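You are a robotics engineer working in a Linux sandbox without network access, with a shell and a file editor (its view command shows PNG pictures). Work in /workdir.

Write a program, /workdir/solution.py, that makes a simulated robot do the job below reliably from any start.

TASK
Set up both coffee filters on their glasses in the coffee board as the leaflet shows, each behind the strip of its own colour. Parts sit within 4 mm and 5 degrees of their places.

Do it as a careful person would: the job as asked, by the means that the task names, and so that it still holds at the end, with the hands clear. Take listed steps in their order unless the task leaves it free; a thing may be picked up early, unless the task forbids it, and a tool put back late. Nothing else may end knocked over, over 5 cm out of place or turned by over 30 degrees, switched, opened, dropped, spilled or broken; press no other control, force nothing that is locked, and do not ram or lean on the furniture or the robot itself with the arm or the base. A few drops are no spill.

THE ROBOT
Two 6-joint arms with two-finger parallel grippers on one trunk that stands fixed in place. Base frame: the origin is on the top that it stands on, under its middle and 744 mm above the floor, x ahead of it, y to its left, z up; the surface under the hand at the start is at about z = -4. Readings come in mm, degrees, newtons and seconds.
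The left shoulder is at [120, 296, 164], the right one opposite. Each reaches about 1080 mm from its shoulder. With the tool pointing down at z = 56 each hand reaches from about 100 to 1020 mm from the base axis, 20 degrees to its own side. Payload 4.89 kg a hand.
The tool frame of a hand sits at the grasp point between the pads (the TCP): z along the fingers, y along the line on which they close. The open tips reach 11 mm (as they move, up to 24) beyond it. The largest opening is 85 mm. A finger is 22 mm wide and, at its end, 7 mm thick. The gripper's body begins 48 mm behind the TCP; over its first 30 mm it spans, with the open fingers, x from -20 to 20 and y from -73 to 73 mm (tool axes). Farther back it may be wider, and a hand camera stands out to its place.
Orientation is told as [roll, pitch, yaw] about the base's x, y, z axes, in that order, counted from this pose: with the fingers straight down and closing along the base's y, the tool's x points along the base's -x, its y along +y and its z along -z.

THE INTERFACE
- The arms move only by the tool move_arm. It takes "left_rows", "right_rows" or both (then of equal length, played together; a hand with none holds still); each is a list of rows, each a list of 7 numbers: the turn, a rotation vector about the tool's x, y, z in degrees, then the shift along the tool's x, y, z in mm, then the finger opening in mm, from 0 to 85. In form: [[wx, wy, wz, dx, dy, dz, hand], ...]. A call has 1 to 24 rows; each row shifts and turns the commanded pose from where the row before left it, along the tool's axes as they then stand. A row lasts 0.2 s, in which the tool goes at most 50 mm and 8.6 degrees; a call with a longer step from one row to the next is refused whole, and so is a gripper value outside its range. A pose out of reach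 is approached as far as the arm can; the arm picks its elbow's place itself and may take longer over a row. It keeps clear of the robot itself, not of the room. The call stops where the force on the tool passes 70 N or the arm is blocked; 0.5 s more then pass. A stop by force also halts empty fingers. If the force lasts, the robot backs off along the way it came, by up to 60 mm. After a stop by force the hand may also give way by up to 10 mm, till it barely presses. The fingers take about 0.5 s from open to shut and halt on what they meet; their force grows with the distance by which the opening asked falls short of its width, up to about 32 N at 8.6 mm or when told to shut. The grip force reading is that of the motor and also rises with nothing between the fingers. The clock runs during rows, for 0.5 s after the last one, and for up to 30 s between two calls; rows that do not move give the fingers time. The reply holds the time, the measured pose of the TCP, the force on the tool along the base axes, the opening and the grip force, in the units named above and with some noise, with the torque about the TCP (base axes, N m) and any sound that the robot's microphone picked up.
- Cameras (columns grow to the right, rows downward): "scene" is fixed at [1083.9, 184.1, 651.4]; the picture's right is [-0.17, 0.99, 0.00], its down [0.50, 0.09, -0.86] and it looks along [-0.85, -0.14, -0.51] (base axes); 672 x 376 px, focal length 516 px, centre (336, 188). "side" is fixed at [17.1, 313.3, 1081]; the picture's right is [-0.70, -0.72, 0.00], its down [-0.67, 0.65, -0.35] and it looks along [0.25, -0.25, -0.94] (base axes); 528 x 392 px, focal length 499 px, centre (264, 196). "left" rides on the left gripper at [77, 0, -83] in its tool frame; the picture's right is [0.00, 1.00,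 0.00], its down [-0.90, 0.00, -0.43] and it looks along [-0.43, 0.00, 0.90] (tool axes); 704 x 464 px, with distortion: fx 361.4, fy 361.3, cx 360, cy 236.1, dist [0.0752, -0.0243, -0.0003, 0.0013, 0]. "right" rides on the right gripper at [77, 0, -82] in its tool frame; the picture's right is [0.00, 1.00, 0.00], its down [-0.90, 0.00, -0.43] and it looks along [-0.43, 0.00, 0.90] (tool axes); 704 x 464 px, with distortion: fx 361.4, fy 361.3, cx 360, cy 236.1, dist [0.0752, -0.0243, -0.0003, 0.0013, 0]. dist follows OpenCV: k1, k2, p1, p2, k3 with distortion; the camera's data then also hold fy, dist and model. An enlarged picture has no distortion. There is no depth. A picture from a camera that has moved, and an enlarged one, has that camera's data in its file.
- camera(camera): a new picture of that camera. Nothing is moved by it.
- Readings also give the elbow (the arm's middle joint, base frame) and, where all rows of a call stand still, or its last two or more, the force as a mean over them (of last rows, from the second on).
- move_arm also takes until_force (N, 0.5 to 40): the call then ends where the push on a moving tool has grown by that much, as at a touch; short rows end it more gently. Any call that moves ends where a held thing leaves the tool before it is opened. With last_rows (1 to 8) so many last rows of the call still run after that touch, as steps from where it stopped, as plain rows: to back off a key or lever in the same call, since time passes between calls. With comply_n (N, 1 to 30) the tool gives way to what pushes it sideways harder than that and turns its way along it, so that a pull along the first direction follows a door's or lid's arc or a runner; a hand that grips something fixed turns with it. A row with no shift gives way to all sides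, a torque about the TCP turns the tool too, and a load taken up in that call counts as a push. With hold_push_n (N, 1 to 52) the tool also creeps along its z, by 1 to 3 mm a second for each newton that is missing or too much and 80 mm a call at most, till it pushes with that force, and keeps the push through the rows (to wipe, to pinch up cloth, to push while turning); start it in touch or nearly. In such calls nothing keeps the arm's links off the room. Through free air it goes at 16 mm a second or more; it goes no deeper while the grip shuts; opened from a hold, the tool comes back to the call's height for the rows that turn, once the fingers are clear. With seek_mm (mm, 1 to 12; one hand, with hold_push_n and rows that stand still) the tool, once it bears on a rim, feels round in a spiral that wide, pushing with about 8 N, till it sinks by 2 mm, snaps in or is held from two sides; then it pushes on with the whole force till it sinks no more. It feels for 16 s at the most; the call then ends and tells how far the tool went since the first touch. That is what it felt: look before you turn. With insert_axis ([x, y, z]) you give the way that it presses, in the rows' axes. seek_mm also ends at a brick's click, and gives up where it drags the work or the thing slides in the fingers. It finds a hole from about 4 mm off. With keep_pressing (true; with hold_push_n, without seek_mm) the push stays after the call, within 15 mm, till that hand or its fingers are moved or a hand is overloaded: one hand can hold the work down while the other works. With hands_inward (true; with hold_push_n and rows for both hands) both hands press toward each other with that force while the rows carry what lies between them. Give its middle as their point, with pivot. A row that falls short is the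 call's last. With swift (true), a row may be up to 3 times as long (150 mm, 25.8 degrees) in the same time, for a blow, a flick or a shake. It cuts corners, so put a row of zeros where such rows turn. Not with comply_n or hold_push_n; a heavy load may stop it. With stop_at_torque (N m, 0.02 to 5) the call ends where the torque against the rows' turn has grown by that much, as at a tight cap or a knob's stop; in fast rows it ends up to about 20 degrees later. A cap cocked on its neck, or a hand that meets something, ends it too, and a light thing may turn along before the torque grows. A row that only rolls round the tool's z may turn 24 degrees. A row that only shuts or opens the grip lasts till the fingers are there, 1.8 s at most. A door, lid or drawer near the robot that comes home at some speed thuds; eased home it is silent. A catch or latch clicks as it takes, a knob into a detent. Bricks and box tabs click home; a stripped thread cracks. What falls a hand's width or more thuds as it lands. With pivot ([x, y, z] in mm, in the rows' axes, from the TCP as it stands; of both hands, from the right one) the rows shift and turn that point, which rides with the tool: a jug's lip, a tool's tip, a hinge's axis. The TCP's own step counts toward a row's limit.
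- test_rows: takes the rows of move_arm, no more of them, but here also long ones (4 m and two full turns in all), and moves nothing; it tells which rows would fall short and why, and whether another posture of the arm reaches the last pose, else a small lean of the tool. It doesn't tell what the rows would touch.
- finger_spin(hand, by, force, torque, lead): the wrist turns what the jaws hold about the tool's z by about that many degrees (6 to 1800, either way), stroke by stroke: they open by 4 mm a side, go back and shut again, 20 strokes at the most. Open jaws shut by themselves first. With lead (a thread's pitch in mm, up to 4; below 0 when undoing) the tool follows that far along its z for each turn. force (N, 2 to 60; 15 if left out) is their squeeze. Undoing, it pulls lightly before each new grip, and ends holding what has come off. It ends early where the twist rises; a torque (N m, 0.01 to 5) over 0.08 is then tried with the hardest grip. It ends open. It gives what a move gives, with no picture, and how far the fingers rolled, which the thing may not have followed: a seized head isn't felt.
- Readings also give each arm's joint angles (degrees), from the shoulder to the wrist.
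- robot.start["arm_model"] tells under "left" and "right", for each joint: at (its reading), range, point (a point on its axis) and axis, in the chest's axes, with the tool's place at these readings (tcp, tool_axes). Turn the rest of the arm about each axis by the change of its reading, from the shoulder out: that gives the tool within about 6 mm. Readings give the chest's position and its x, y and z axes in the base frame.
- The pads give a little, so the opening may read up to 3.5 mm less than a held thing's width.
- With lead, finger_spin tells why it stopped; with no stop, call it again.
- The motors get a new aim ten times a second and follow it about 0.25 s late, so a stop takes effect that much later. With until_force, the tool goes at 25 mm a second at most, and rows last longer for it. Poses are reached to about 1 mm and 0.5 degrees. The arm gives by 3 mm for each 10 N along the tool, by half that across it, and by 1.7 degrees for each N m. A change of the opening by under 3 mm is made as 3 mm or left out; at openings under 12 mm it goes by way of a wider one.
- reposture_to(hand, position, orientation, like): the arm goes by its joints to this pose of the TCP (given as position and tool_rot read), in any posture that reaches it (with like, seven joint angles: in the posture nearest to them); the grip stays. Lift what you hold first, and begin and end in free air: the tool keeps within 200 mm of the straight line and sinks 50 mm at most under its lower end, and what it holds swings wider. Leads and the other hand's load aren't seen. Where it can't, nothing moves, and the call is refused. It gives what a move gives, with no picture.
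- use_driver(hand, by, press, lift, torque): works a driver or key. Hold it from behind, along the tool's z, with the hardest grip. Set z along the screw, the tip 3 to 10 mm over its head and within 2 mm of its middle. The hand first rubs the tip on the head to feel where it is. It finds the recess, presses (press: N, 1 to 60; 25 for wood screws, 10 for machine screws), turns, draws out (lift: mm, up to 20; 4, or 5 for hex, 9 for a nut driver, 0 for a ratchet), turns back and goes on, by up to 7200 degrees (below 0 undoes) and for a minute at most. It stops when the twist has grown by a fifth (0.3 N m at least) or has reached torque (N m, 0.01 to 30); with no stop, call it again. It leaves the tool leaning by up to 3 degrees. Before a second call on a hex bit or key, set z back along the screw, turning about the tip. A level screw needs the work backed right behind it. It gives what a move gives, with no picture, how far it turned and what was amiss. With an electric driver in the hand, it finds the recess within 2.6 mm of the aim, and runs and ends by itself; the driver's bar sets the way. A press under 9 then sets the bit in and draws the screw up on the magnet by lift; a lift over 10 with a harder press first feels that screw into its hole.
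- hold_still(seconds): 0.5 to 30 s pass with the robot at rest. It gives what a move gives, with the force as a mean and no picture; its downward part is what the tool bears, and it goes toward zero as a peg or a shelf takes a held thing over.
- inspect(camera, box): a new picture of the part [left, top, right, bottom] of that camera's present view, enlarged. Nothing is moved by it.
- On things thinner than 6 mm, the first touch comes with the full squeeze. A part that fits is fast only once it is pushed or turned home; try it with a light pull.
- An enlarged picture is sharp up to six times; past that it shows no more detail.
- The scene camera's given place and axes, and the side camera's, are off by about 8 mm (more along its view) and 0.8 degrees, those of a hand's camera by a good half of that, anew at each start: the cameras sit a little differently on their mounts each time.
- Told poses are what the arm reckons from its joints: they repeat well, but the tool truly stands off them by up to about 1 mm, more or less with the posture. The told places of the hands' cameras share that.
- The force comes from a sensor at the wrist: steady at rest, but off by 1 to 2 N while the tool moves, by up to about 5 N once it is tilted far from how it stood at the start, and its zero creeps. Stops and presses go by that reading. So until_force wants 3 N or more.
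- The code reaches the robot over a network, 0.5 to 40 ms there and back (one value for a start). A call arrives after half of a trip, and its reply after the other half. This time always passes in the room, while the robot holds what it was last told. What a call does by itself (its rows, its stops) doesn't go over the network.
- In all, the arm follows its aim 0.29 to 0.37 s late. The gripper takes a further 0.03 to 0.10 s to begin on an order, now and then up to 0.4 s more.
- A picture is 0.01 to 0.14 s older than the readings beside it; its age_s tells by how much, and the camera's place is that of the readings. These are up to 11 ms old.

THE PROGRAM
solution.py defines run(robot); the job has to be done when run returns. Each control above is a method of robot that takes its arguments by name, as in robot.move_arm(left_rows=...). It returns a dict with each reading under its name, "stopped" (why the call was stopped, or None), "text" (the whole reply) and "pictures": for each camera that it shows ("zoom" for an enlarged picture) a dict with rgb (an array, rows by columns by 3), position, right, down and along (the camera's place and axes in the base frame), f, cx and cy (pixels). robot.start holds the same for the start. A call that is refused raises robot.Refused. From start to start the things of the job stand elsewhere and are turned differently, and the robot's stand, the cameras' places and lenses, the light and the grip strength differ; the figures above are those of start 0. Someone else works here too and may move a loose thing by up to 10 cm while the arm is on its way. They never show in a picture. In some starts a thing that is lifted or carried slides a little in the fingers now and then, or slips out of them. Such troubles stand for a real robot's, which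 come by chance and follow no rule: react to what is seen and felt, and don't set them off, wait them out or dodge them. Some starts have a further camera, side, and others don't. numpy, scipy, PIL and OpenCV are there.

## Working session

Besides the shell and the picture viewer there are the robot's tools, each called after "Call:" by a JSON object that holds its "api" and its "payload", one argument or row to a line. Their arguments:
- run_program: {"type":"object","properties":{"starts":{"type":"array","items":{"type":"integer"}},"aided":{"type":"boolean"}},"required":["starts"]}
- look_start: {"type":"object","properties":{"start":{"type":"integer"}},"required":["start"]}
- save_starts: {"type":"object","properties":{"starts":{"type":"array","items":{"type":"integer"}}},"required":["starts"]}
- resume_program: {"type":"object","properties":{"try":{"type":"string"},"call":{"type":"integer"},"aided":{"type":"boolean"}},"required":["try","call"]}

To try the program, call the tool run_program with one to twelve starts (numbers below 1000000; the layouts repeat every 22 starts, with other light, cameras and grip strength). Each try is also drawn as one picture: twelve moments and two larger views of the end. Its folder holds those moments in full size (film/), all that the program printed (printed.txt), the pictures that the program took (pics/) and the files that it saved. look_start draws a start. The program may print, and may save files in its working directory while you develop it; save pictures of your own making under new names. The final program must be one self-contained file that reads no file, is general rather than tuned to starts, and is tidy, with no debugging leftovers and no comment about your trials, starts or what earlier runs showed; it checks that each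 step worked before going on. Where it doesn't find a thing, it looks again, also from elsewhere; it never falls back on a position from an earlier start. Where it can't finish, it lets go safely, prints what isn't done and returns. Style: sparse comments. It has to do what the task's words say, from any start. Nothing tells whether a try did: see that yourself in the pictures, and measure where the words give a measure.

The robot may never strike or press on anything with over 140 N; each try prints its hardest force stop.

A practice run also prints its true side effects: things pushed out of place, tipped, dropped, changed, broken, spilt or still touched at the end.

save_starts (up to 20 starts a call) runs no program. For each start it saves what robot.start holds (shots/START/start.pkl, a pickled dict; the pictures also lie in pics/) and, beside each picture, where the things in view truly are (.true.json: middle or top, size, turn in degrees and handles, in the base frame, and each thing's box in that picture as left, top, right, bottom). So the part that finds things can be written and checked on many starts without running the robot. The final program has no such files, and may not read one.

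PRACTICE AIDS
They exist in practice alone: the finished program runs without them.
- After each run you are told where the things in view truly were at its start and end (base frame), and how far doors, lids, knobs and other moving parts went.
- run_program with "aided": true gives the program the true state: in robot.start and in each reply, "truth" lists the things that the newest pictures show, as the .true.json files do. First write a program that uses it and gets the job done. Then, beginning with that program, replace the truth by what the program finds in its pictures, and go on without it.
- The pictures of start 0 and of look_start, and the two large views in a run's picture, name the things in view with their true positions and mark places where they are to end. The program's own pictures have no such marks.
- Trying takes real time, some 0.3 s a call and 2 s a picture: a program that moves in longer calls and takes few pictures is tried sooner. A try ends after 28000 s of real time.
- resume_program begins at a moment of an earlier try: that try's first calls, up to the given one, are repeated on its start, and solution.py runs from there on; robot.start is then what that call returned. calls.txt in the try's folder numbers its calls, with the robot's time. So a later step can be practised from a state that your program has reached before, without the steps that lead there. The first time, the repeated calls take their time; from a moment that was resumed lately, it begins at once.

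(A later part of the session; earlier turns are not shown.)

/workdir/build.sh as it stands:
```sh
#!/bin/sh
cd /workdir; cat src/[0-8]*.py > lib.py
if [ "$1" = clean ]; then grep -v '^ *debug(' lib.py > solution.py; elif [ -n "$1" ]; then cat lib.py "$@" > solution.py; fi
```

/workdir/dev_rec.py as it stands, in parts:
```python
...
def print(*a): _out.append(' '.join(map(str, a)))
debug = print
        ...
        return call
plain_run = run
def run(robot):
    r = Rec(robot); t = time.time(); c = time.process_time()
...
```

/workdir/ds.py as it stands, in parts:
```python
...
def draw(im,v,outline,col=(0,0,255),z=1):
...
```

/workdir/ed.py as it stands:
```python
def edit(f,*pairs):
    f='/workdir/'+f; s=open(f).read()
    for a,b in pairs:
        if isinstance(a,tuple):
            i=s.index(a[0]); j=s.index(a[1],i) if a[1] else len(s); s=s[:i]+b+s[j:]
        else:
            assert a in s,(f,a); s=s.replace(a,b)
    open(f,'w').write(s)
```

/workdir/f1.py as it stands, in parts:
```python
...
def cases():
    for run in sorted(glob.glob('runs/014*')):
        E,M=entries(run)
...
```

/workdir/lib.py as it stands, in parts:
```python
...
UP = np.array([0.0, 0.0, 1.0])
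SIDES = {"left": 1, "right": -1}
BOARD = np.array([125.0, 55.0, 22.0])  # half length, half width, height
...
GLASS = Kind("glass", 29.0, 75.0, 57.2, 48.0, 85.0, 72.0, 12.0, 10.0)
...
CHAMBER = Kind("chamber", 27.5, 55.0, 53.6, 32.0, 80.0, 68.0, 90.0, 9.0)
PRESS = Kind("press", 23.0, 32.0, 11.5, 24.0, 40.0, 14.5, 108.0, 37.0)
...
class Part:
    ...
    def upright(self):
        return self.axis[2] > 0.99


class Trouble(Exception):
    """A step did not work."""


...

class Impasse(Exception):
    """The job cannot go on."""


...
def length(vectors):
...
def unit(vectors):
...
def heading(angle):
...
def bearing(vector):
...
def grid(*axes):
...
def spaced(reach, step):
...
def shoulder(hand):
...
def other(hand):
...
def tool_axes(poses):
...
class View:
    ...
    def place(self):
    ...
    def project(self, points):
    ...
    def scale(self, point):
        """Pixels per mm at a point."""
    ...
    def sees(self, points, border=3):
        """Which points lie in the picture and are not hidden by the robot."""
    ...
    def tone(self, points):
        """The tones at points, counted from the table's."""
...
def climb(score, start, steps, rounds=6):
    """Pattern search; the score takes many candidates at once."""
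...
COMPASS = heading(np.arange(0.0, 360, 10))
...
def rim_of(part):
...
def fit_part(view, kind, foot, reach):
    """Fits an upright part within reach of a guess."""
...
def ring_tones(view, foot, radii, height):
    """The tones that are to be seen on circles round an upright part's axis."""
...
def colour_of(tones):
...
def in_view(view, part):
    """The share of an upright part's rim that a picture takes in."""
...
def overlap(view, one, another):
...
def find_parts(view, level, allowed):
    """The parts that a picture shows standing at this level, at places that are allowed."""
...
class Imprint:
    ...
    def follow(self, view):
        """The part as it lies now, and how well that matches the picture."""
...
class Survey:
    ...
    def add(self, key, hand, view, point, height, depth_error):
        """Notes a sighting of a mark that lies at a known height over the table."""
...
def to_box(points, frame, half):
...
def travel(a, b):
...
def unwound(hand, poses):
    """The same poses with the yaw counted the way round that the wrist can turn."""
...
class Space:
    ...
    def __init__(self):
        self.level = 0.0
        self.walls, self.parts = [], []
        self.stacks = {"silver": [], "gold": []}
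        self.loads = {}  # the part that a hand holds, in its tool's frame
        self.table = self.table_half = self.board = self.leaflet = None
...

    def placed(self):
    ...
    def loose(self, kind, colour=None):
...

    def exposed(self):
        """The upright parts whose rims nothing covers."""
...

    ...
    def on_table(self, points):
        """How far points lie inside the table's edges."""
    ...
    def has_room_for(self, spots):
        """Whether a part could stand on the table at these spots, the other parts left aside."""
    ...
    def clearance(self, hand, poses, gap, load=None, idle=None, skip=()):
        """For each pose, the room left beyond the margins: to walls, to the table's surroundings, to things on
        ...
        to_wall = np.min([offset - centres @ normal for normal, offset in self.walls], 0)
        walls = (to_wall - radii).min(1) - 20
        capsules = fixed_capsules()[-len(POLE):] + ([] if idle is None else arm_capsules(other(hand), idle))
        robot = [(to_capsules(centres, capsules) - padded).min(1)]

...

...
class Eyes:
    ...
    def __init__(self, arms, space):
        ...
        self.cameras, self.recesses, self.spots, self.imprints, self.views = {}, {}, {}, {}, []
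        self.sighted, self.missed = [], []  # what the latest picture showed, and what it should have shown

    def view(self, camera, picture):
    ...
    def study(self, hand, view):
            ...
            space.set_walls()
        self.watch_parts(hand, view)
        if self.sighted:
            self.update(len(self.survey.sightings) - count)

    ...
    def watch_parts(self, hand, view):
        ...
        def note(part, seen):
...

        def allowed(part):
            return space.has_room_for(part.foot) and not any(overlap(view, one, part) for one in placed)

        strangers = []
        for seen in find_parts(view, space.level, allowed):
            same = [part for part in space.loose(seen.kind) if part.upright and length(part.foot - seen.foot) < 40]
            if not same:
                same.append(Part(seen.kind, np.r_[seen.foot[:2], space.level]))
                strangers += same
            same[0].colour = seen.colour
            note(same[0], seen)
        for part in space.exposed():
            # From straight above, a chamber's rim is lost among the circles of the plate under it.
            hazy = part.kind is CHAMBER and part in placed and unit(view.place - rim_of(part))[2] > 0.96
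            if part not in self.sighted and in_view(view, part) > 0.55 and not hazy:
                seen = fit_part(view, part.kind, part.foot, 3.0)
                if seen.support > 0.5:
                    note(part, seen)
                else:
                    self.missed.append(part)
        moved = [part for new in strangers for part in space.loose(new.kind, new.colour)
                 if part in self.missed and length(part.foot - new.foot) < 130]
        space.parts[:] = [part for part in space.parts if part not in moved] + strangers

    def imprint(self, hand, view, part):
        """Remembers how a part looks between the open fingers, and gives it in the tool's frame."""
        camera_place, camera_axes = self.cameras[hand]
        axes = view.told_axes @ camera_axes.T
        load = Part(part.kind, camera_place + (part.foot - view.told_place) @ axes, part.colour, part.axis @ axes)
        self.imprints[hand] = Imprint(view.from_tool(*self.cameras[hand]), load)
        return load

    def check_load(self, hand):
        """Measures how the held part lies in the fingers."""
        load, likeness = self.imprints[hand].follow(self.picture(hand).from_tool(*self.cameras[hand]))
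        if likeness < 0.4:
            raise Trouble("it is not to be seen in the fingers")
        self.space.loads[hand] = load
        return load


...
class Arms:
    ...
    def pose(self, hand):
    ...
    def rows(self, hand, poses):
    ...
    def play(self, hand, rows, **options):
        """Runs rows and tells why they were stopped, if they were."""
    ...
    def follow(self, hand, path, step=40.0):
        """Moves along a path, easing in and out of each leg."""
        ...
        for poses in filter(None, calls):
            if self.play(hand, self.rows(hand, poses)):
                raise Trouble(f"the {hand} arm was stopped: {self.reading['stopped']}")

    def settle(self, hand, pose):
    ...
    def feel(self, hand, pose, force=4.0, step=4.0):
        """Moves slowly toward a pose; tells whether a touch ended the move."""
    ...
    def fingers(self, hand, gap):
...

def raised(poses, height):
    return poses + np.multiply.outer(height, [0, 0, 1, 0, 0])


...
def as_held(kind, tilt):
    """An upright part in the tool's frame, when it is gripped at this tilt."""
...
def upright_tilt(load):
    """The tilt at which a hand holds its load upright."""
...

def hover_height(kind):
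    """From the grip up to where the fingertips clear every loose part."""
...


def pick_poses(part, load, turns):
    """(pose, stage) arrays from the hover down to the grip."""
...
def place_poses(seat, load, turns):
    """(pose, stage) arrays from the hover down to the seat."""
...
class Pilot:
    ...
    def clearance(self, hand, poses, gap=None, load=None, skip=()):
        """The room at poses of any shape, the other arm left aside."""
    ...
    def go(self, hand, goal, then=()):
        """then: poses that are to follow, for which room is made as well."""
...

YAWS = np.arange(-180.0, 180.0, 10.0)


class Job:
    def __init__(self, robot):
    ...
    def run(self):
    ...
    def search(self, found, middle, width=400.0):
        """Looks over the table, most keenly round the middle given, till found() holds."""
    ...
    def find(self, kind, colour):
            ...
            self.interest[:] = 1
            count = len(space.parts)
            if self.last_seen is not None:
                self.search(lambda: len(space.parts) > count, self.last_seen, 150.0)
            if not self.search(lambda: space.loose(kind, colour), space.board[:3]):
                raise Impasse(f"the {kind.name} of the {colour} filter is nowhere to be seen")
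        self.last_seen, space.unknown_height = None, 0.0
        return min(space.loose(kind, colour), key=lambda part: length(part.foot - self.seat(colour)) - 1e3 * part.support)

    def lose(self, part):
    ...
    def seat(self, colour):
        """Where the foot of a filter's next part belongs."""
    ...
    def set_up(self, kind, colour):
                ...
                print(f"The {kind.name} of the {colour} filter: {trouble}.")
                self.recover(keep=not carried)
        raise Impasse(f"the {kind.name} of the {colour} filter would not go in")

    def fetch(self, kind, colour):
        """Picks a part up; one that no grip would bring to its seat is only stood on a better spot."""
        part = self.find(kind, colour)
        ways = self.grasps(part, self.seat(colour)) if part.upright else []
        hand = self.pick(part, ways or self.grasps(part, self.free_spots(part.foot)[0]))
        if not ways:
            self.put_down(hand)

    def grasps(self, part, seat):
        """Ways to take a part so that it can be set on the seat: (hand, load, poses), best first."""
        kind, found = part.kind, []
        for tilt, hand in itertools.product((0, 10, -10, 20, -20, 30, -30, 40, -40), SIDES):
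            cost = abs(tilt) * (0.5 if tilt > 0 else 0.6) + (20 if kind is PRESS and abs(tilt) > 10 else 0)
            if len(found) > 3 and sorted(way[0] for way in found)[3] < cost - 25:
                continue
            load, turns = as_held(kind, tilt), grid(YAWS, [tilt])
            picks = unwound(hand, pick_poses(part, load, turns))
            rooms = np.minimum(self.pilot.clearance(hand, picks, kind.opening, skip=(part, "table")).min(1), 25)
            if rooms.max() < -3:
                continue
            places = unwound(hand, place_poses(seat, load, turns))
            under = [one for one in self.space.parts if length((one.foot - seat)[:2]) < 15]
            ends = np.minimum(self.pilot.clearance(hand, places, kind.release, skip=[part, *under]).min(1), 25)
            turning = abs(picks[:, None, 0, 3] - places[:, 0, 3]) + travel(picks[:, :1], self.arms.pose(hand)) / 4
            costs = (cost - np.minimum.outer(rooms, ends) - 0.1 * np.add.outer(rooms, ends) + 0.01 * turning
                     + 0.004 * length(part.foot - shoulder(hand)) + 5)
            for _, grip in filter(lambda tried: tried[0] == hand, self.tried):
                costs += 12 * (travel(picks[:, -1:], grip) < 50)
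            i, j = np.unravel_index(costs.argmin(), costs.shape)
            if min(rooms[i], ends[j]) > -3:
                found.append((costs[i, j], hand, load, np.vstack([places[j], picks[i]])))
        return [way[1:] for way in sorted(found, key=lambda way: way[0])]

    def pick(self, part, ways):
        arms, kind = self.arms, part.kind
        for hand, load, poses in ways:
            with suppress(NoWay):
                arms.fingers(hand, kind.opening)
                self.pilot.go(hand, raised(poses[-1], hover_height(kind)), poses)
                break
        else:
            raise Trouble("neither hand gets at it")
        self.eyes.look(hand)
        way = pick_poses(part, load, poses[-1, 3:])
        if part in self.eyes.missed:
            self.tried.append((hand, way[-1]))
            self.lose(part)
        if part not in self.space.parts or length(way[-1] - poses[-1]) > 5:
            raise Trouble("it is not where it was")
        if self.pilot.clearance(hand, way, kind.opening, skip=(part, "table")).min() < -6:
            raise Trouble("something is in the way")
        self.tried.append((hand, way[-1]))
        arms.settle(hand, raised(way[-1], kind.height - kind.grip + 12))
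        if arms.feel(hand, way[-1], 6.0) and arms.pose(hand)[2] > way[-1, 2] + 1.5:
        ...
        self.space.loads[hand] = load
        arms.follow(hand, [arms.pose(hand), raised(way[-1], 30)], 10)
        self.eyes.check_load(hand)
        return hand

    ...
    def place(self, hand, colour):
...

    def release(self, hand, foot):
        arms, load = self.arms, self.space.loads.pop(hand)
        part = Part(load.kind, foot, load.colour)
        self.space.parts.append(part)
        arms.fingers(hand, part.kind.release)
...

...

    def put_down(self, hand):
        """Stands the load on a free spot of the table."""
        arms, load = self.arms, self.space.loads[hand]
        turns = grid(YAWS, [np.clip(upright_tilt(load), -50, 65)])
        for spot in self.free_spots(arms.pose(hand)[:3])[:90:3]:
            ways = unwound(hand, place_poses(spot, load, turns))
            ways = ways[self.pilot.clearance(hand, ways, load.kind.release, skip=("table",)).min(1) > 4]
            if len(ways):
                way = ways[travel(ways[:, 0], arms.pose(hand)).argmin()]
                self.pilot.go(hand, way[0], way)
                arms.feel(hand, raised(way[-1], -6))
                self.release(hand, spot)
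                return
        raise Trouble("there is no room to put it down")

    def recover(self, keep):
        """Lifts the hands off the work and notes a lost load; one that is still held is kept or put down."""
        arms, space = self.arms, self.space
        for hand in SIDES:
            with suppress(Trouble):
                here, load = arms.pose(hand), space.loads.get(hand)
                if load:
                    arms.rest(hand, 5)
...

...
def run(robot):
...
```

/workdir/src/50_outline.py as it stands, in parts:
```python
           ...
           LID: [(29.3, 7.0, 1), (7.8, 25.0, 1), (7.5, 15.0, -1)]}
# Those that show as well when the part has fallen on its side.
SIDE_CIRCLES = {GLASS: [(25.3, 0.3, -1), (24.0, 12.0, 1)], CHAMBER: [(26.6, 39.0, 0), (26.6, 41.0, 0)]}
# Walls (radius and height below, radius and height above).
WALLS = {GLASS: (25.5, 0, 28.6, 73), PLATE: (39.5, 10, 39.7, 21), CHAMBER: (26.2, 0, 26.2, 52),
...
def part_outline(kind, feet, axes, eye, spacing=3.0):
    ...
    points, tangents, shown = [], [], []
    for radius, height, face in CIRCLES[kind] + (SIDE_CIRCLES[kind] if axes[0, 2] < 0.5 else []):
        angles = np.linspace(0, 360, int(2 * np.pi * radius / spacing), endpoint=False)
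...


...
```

View /workdir/v/a.png

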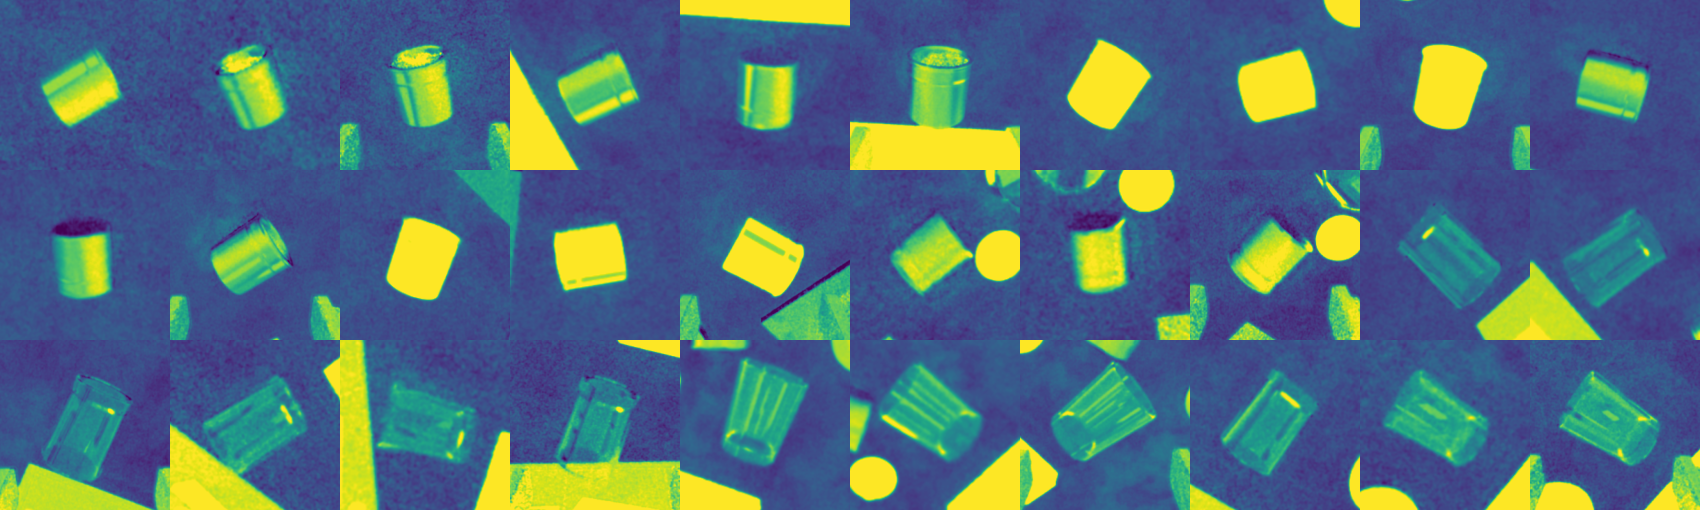

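```bash
cd /workdir && export OMP_NUM_THREADS=1 && python - <<'E'
from ed import edit
edit('src/50_outline.py',(('# Those that show as well','# Walls (radius'),''),
(' + (SIDE_CIRCLES[kind] if axes[0, 2] < 0.5 else [])',''))
E
cat > src/53_lying.py <<'E'


# Parts that may land on their side, with the height of the ring that tells their two ends apart.
ROLLERS = {GLASS: 12.0, CHAMBER: 40.0}


def lying_match(view, kind, middles, axes):
    """For many poses of a part on its side: how well its tint fills the silhouette, how well glints run along it,
    and how much plainer its ring is at the one end than at the other."""
    middles, axes = middles[:, None], axes[:, None]
    limb = unit(np.cross(axes, view.place - middles))
    toward, high = np.cross(limb, axes), np.sum((view.place - middles) * axes, -1, keepdims=True)

    def surface(heights, angles, grown=0.0, facing=1.0):
        height, angle = grid(heights, np.radians(angles)).T[..., None]
        radial = np.sin(angle) * limb + np.cos(angle) * facing * toward
        radius = np.interp(height, WALLS[kind][1::2], WALLS[kind][::2]) + grown
        return middles + (height - kind.height / 2) * axes + radius * radial, np.cross(axes, radial)

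    def redness(grown):
        half = kind.height / 2
        ends = [surface([half + end * (half + grown)], spaced(60, 12), 0, np.sign(half - end * high))[0] for end in (-1, 1)]
        walls = surface(half + spaced(half - 6, 4), (-90, 90), grown)[0]
        return view.tone(np.concatenate([walls, *ends], 1))[..., 0]

    def edges(points, tangents):
        return edge_match(view, (points, tangents, np.ones(points.shape[:2])), 1.6)

    top = surface(np.linspace(8, kind.height - 8, 4), spaced(50, 10))[0]
    outside = np.hstack([redness(2), redness(5)])
    table = np.percentile(outside, 35, 1)[:, None]
    body, inner, outer = (np.minimum(abs(red - table) / 0.06, 1).mean(1)
                          for red in (view.tone(top)[..., 0], np.hstack([redness(-2), redness(-5)]), outside))
    ring, plain = (edges(*surface(height + spaced(3, 1.5), spaced(70, 10), -1))[0]
                   for height in (ROLLERS[kind], kind.height - ROLLERS[kind]))
    return (body * inner - outer) * (abs(table[:, 0]) < 0.12), edges(top, axes)[1], (ring - plain) / (ring + plain + 1e-3)


def fit_lying(view, kind, middle, reach):
    """Fits a part on its side within reach of a guess at its middle."""
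    def posed(places):
        return middle + places * [1, 1, 0], unit(heading(places[:, 2]) + 0.04 * UP)

    def score(places):
        return [1, 0.5, 0.2] @ np.array(lying_match(view, kind, *posed(places)))

    guesses = grid(spaced(reach, 5), spaced(reach, 5), np.arange(0, 360, 15))
    best, _ = max((climb(score, guess, [2.5, 2.5, 6], 4) for guess in guesses[np.argsort(-score(guesses))[:4]]),
                  key=lambda pair: pair[1])
    middles, axes = posed(best[None])
    part = Part(kind, middles[0] - kind.height / 2 * axes[0], axis=axes[0])
    part.match = np.ravel(lying_match(view, kind, middles, axes))
    return part
E
./build.sh; cat > f2.py <<'E'
from f1 import *
np.set_printoptions(precision=2,suppress=True,linewidth=170)
if __name__=='__main__':
  ims=[];lab=[];rng=np.random.default_rng(0)
  for e,v,k,t in sorted(cases(),key=lambda c:c[2].name):
    if k in (GLASS,CHAMBER):
        c=np.array(t['centre']); t0=time.time(); p=fit_lying(v,k,c+rng.uniform(-6,6,3)*[1,1,0],15); dt=time.time()-t0
        im=cv2.resize(v.rgb[:,:,::-1],None,fx=2,fy=2); draw(im,v,part_outline(k,p.foot,p.axis,v.place),z=2)
        r=int(v.scale(c)*124); ims.append(cv2.getRectSubPix(im,(2*r,2*r),tuple(2*v.project(c)))); lab.append(f"{bearing(p.axis):.0f} {(p.match*100).astype(int)} {dt:.1f}s")
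  cv2.imwrite('v/a.png',mont(ims,8,210,210,lab))
E
python f2.py
```

```text
(no output)
```

View /workdir/v/a.png

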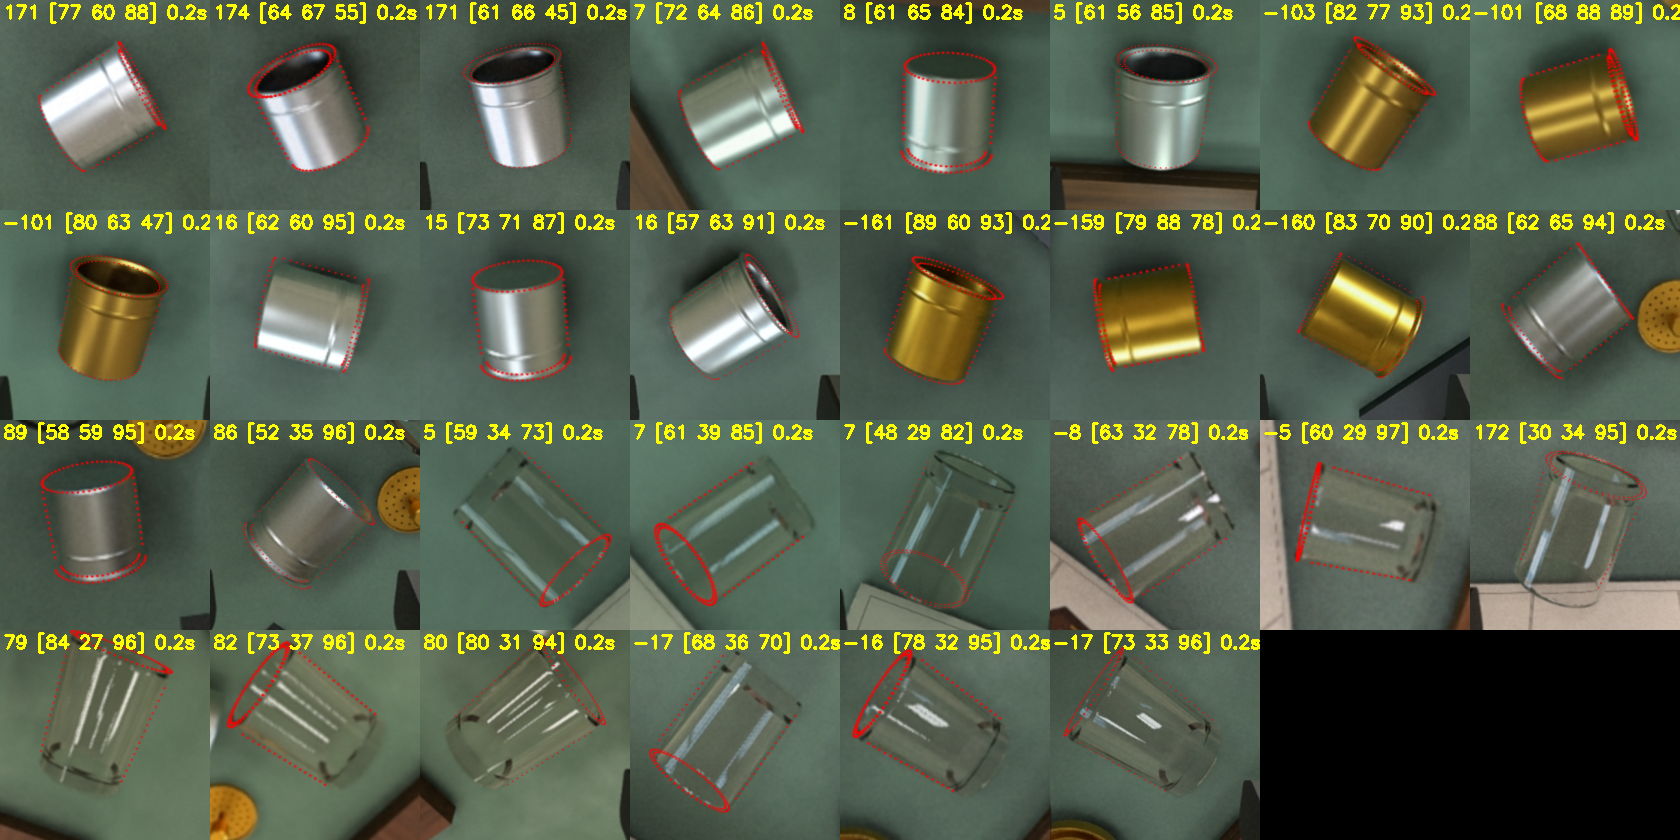

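```bash
cd /workdir && export OMP_NUM_THREADS=1 && grep -n -B2 -A0 'neither' runs/014_start7[35]/out.txt | cut -c15-330 | head -40; ls runs/014_start73
```

```text
75/out.txt-18-  DROP at [ 250. -175.  115.   77.    0.]
75/out.txt-19-RESULT glass from 161 moved 38 tilt 0 z 0
75/out.txt:20:neither hand gets at it
calls.txt
film
film.png
log.pkl
out.txt
pics
printed.txt
replies.pkl
solution.py
```

```bash
cd /workdir && export OMP_NUM_THREADS=1 && grep -c neither runs/014*/out.txt; cat > a1.py <<'E'
from rp import *
import builtins
from multiprocessing import Pool
np.set_printoptions(precision=0,suppress=True,linewidth=190)
def one(run):
    m=module(run); old=m.Job.pick; out=[]
    def pick(s,part,ways):
        try: return old(s,part,ways)
        except m.Trouble as t:
            if 'neither' in str(t):
                T=[(x['name'],x['tilt']) for x in next(o['truth'] for _,_,o in s.arms.robot.R[s.arms.robot.n::-1] if o.get('truth')) if m.length((x['centre']-part.foot)[:2])<30]
                out.append(str((run[-2:],part.kind.name,part.colour,part.foot,round(part.support,2),len(ways),[(p.kind.name,int(m.length(p.foot-part.foot))) for p in s.space.parts if 0<m.length(p.foot-part.foot)<100],T)).replace('np.float64',''))
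            raise
    m.Job.pick=pick; replay(run,None,m); return out
for o in Pool(2).map(one,sorted(glob.glob('runs/014*')),1): print('\n'.join(o))
E
python a1.py
```

```text
runs/014_start66/out.txt:4
runs/014_start68/out.txt:0
runs/014_start70/out.txt:4
runs/014_start73/out.txt:0
runs/014_start75/out.txt:1
('66', 'chamber', 'gold', array([ 548., -280.,   -4.]), (0.92), 0, [], [('gold filter chamber', 0)])
('66', 'plate', 'silver', array([ 265., -312.,   -4.]), (0.89), 0, [('x', 8), ('lid', 70)], [('silver filter plate', 0)])
('66', 'glass', '', array([368., 141.,  -4.]), (0.72), 0, [('press', 7)], [('coffee glass', 0)])
('66', 'glass', '', array([368., 141.,  -4.]), (0.72), 0, [('press', 7)], [('coffee glass', 0)])

('70', 'plate', 'silver', array([ 184., -224.,   -0.]), (0.77), 0, [], [('silver filter plate', 0)])
('70', 'plate', 'gold', array([ 62., 207.,  -0.]), (0.84), 0, [], [('gold filter plate', 0)])
('70', 'glass', '', array([342., 152.,  -0.]), (0.75), 0, [], [('coffee glass', 0)])
('70', 'glass', '', array([342., 152.,  -0.]), (0.75), 0, [], [('coffee glass', 0)])

('75', 'lid', 'silver', array([-110., -255.,   -0.]), (0.68), 0, [('plate', 13)], [('silver filter plate', 0)])
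```

```bash
cd /workdir && export OMP_NUM_THREADS=1 && python - <<'E'
from ed import edit
edit('src/10_head.py',('''        return self.axis[2] > 0.99
''','''        return self.axis[2] > 0.99

    @property
    def middle(self):
        return self.foot + self.kind.height / 2 * self.axis
'''),
('''class Impasse(''','''class Bump(Trouble):
    """An arm has met something on its way."""


class Impasse('''))
edit('src/53_lying.py',(("    return (body * inner - outer)",None),'''    return np.array([(body * inner - outer) * (abs(table[:, 0]) < 0.12), edges(top, axes)[1],
                     (ring - plain) / (ring + plain + 0.004)])


def fit_lying(view, kind, middle, reach):
    """Fits a part on its side within reach of a guess at its middle."""
    def posed(places):
        return middle + places * [1, 1, 0], unit(heading(places[:, 2]) + UP / np.tan(np.radians(LYING)))

    def score(places):
        return [1, 0.5, 0.2] @ lying_match(view, kind, *posed(places))

    guesses = grid(spaced(reach, 5), spaced(reach, 5), np.arange(0, 360, 15))
    best, _ = max((climb(score, guess, [2.5, 2.5, 6], 4) for guess in guesses[np.argsort(-score(guesses))[:4]]),
                  key=lambda pair: pair[1])
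    (centre,), (axis,) = posed(best[None])
    filled, glints, _ = lying_match(view, kind, centre[None], axis[None])[:, 0]
    colour = "" if kind is GLASS else colour_of(ring_tones(view, centre, (8, 16), 0))
    return Part(kind, centre - kind.height / 2 * axis, colour, axis, filled * (glints > 0.2))


def find_lying(view, kind, level, allowed):
    """The best sign that a picture gives of a part of this kind on its side, as a list of one or none."""
    offsets = spaced(view.place[2] - level, 4)
    cells = grid(view.place[0] + offsets, view.place[1] + offsets, [level + kind.radius - 1.5])
    cells = cells.reshape(len(offsets), -1, 3)
    red = ndimage.gaussian_filter(view.tone(cells)[..., 0], 1)
    tint = np.minimum((red - ndimage.grey_opening(red, 23)) / 0.06, 1) * view.sees(cells)
    blob = ndimage.gaussian_filter(tint, 4) - 0.5 * ndimage.gaussian_filter(tint, 10)
    found = [fit_lying(view, kind, middle, 20) for middle in cells[(blob > 0.35) & (blob == ndimage.maximum_filter(blob, 7))]
             if allowed(middle)]
    found = [part for part in found if part.support > LYING_SUPPORT and allowed(part.middle)]
    return sorted(found, key=lambda part: part.support)[-1:]
'''),
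('''CHAMBER: 40.0}
''','''CHAMBER: 40.0}
LYING = 87.5  # how far their axis then leans
LYING_SUPPORT = 0.42
'''))
edit('src/65_eyes.py',(("        def allowed(part):","    def imprint("),'''        def allowed(part):
            return space.has_room_for(part.foot) and not any(overlap(view, one, part) for one in placed)

        strangers = []
        for seen in find_parts(view, space.level, allowed):
            same = [part for part in space.loose(seen.kind) if space.stands(part) and length(part.foot - seen.foot) < 40]
            if not same:
                same.append(Part(seen.kind, np.r_[seen.foot[:2], space.level]))
                strangers += same
            same[0].colour = seen.colour
            note(same[0], seen)
        for part in space.exposed():
            # From straight above, a chamber's rim is lost among the circles of the plate under it.
            hazy = part.kind is CHAMBER and part in placed and unit(view.place - rim_of(part))[2] > 0.96
            if part not in self.sighted and in_view(view, part) > 0.55 and not hazy:
                seen = fit_part(view, part.kind, part.foot, 3.0)
                if seen.support > 0.5:
                    note(part, seen)
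                else:
                    self.missed.append(part)
        moved = [part for new in strangers for part in space.loose(new.kind, new.colour)
                 if part in self.missed and length(part.foot - new.foot) < 130]
        space.parts[:] = [part for part in space.parts if part not in moved] + strangers
        space.weed(self.missed)

    def watch_fallen(self, view):
        """Follows parts that lie on their side, and looks for a lost one on its side or on top of the board."""
        space, kind = self.space, self.sought

        def plain(middle):
            return view.sees(middle + 30 * COMPASS).mean() > 0.8 and 140 < length(view.place - middle) < 520

        def apart(middle):
            ray = unit(view.place - middle)
            return all(length(np.cross(part.middle - middle, ray)) > part.kind.radius + 15 for part in space.parts)

        for part in space.parts:
            if not part.upright and plain(part.middle):
                seen = fit_lying(view, part.kind, part.middle, 15)
                if seen.support > LYING_SUPPORT:
                    part.foot, part.axis = seen.foot, seen.axis
                elif seen.support < 0.15:
                    self.missed.append(part)
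        if kind is not None and space.board is not None:
            top = space.level + BOARD[2]
            for part in find_parts(view, top, lambda part: part.kind is kind and apart(part.middle)
                                   and to_box(part.foot, space.board, BOARD) < 1):
                part.foot[2] = top
                space.parts.append(part)
        if kind in ROLLERS:
            space.parts += find_lying(view, kind, space.level, lambda middle: plain(middle) and apart(middle)
                                      and space.has_room_for(middle - kind.radius * UP))

'''),
("        self.watch_parts(hand, view)\n","        self.watch_parts(hand, view)\n        self.watch_fallen(view)\n"),
("        self.sighted, self.missed = [], []  # what","        self.sought = None  # the kind of a part that is lost\n        self.sighted, self.missed = [], []  # what"))
edit('src/60_space.py',('''    def exposed(self):''','''    def stands(self, part):
        return part.upright and part.foot[2] < self.level + 5

    def weed(self, missed):
        """Of two parts in one spot, forgets the one that the pictures bear out less."""
        def trust(part):
            return part in self.placed(), part not in missed, part.support

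        for one, another in itertools.combinations(sorted(self.parts, key=trust), 2):
            clash = length((one.middle - another.middle)[:2]) < 0.5 * (one.kind.radius + another.kind.radius)
            if clash and one in self.loose(one.kind):
                self.parts.remove(one)

    def exposed(self):'''),
("        self.walls, self.parts = [], []\n","        self.walls, self.parts = [], []\n        self.bumps = {hand: [] for hand in SIDES}  # poses in which an arm met something\n"),
("        walls = (to_wall - radii).min(1) - 20\n","        walls = np.min([(to_wall - radii).min(1) - 20] + [travel(poses, bump) - 70 for bump in self.bumps[hand]], 0)\n"))
edit('src/70_arms.py',('''            if self.play(hand, self.rows(hand, poses)):
                raise Trouble(f"the {hand} arm was stopped: {self.reading['stopped']}")
''','''            way = np.array([self.pose(hand), *poses])
            if self.play(hand, self.rows(hand, poses)):
                here = self.pose(hand)
                self.play(hand, self.rows(hand, np.linspace(here, way[max(travel(way, here).argmin() - 2, 0)], 12)))
                raise Bump(hand, here)
'''))
edit('src/10_head.py',('''    """An arm has met something on its way."""
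''','''    """An arm has met something in this pose, and has backed off."""

    def __init__(self, hand, pose):
        super().__init__(f"the {hand} arm met something")
        self.hand, self.pose = hand, pose
'''))
edit('src/75_grasp.py',('''def hover_height(''','''def pick_turns(part, tilt):
    """The (yaw, tilt) pairs at which a hand may grip a part that is to hang upright at this tilt."""
    if part.upright:
        return grid(YAWS, [tilt])
    return grid([bearing(-np.sign(tilt) * part.axis)], [tilt - np.sign(tilt) * LYING])


def hover_height('''),
('''def raised(''','''YAWS = np.arange(-180.0, 180.0, 10.0)


def raised('''))
edit('src/80_job.py',('''YAWS = np.arange(-180.0, 180.0, 10.0)
''','''UPRIGHT_TILTS = (0, 10, -10, 20, -20, 30, -30, 40, -40)
LYING_TILTS = (-40, -50, 55, -60, 65, 75, -88, 88, -105, 105)
'''),
('''            count = len(space.parts)
            if self.last_seen is not None:
                self.search(lambda: len(space.parts) > count, self.last_seen, 150.0)
''','''            count, self.eyes.sought = len(space.loose(kind)), kind
            if self.last_seen is not None and count + sum(part.kind is kind for part in space.placed()) < 2:
                self.search(lambda: len(space.loose(kind)) > count, self.last_seen, 150.0)
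'''),
('''        self.last_seen, space.unknown_height = None, 0.0
        return min(space.loose(kind, colour), key=lambda part: length(part.foot - self.seat(colour)) - 1e3 * part.support)
''','''        self.eyes.sought, self.last_seen, space.unknown_height = None, None, 0.0
        return min(space.loose(kind, colour),
                   key=lambda part: (space.stands(part), length(part.foot - self.seat(colour)) - 1e3 * part.support))
'''),
('''                self.recover(keep=not carried)
''','''                if isinstance(trouble, Bump):
                    space.bumps[trouble.hand].append(trouble.pose)
                    if len(space.bumps[trouble.hand]) > 2:
                        break
                self.recover(keep=not carried)
'''),
('''filter would not go in")''','''filter could not be set up")'''),
("itertools.product((0, 10, -10, 20, -20, 30, -30, 40, -40), SIDES)","itertools.product(UPRIGHT_TILTS if part.upright else LYING_TILTS, SIDES)"),
(("    def fetch(","    def pick("),'''    def fetch(self, kind, colour):
        """Picks a part up; one that no grip would bring to its seat is only put on a better spot."""
        part = self.find(kind, colour)
        ways = self.grasps(part, self.seat(colour)) if part.upright else []
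        hand = self.pick(part, ways or self.grasps(part))
        if ways:
            self.eyes.check_load(hand)
        else:
            self.put_down(hand)

    def grasps(self, part, seat=None):
        """Ways to take a part so that it can be set on the seat: (hand, load, poses), best first."""
        kind, found = part.kind, []
        for tilt, hand in itertools.product(UPRIGHT_TILTS if part.upright else LYING_TILTS, SIDES):
            cost = abs(tilt) * (0.5 if tilt > 0 else 0.6) + (20 if kind is PRESS and abs(tilt) > 10 else 0)
            if len(found) > 3 and sorted(way[0] for way in found)[3] < cost - 25:
                continue
            load = as_held(kind, tilt)
            picks = places = unwound(hand, pick_poses(part, load, pick_turns(part, tilt)))
            rooms = ends = np.minimum(self.pilot.clearance(hand, picks, kind.opening, skip=(part, "table")).min(1), 25)
            if seat is not None and rooms.max() > -3:
                places = unwound(hand, place_poses(seat, load, grid(YAWS, [tilt])))
                under = [one for one in self.space.parts if length((one.foot - seat)[:2]) < 15]
                ends = np.minimum(self.pilot.clearance(hand, places, kind.release, skip=[part, *under]).min(1), 25)
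            turning = abs(picks[:, None, 0, 3] - places[:, 0, 3]) + travel(picks[:, :1], self.arms.pose(hand)) / 4
            costs = (cost - np.minimum.outer(rooms, ends) - 0.1 * np.add.outer(rooms, ends) + 0.01 * turning
                     + 0.004 * length(part.foot - shoulder(hand)) + 5)
            for _, grip in filter(lambda tried: tried[0] == hand, self.tried):
                costs += 12 * (travel(picks[:, -1:], grip) < 50)
            costs[np.minimum.outer(rooms, ends) < -3] = np.inf
            i, j = np.unravel_index(costs.argmin(), costs.shape)
            if costs[i, j] < np.inf:
                found.append((costs[i, j], hand, load, np.vstack([places[j], picks[i]])))
        return [way[1:] for way in sorted(found, key=lambda way: way[0])]

'''),
('''        for hand, load, poses in ways:
            with suppress(NoWay):
''','''        for hand, load, poses in ways:
            self.tried.append((hand, poses[-1]))
            with suppress(NoWay):
'''),
('''        else:
            raise Trouble("neither hand gets at it")
''','''        else:
            self.lose(part)
            raise Trouble("neither hand gets at it")
'''),
('''            self.tried.append((hand, way[-1]))
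            self.lose(part)
''','''            self.lose(part)
'''),
('''        self.tried.append((hand, way[-1]))
        arms.settle''','''        arms.settle'''),
('''30)], 10)
        self.eyes.check_load(hand)
''','''30)], 10)
'''),
('''    def release(self, hand, foot):
        arms, load = self.arms, self.space.loads.pop(hand)
        part = Part(load.kind, foot, load.colour)
''','''    def release(self, hand, foot, axis=UP):
        arms, load = self.arms, self.space.loads.pop(hand)
        part = Part(load.kind, foot, load.colour, axis)
'''),
(("    def put_down(","    def recover("),'''    def put_down(self, hand):
        """Stands the load on a free spot. If the grip does not allow that, lays it there with room to right it."""
        arms, load = self.arms, self.space.loads[hand]
        kind, tilt = load.kind, upright_tilt(load)
        lean = np.sign(tilt) * LYING if kind in ROLLERS and not -65 < tilt < 80 else 0.0
        turns = grid(YAWS, [np.clip(tilt - lean, -45, 60)])
        for spot in self.free_spots(arms.pose(hand)[:3])[:90:2] + bool(lean) * WALLS[kind][0] * UP:
            ways = unwound(hand, place_poses(spot, load, turns))
            rooms = self.pilot.clearance(hand, ways, kind.release, skip=("table",)).min(1)
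            if lean:
                later = place_poses(spot, as_held(kind, lean / 2), grid(YAWS, [-lean / 2]))
                rooms = np.minimum(rooms, self.pilot.clearance(hand, later, 85, skip=("table",)).min(1))
            if rooms.max() > 5:
                way = ways[(np.minimum(rooms, 20) - 0.01 * travel(ways[:, 0], arms.pose(hand))).argmax()]
                with suppress(NoWay):
                    self.pilot.go(hand, way[0], way)
                    arms.feel(hand, raised(way[-1], -8))
                    self.release(hand, spot, tool_axes(way[-1]) @ load.axis if lean else UP)
                    return
        raise Trouble("there is no room to put it down")

'''))
E
cat > dev_fall.py <<'E'


# lays glass/chamber on its side at a random spot (as after a fall), then forgets it
_fetch = Job.fetch
FALL = dict(done=set(), rng=None)
def fetch(self, kind, colour):
    sp = self.space; rng = FALL['rng'] = FALL['rng'] or np.random.default_rng(int(abs(sp.board[0]) * 1000))
    if kind in ROLLERS and (kind, colour) not in FALL['done']:
        global UPRIGHT_TILTS
        keep, UPRIGHT_TILTS = UPRIGHT_TILTS, (-30, -40)
        try: part = self.find(kind, colour); ways = self.grasps(part)
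        finally: UPRIGHT_TILTS = keep
        FALL['done'].add((kind, colour))
        if ways:
            hand = self.pick(part, ways); load = sp.loads[hand]
            for _ in range(200):
                spot = sp.board[:3] + rng.normal(0, 150, 3) * [1, 1, 0] + 27 * UP
                if sp.on_table(spot) < 120: continue
                W = unwound(hand, place_poses(spot, load, grid(YAWS, [upright_tilt(load) + 87])))
                W = W[self.pilot.clearance(hand, W, 85, skip=('table',)).min(1) > 4]
                if len(W):
                    with suppress(NoWay):
                        w = W[rng.integers(len(W))]; self.pilot.go(hand, w[0], w); self.arms.feel(hand, raised(w[-1], -8)); self.arms.fingers(hand, 85)
                        self.arms.follow(hand, [self.arms.pose(hand), raised(w[-1], 110)], 15); del sp.loads[hand]
                        self.last_seen, sp.unknown_height = spot + rng.normal(0, 60, 3) * [1, 1, 0], 90.0
                        debug('  LAID', spot.round(), w[-1, 3:]); self.tried = []; break
    _fetch(self, kind, colour)
Job.fetch = fetch
E
python - <<'E'
from ed import edit
edit('dev_rec.py',("plain_run = run\n","""def _trace(name):
    f = getattr(Job, name)
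    def g(self, *a):
        if name == 'pick' and not self.space.stands(a[0]): debug('  pick', a[0].middle.round(), a[0].axis.round(2), round(a[0].support, 2), [(h, p[-1, 3:].round().tolist()) for h, _, p in a[1][:1]], self.arms.robot.n)
        if name == 'put_down': debug('  put_down', round(upright_tilt(self.space.loads[a[0]])), self.arms.robot.n)
        return f(self, *a)
    setattr(Job, name, g)
_trace('pick'); _trace('put_down')
plain_run = run
"""))
E
./build.sh dev_rec.py dev_fall.py; python - <<'E'
from rp import *
import lib,time
t=time.time(); m,job,r=replay('runs/015_start100',None,lib,False); print(time.time()-t,r.n)
E
```

```text
diverged at 178: move_arm for camera
28.069385290145874 178
```

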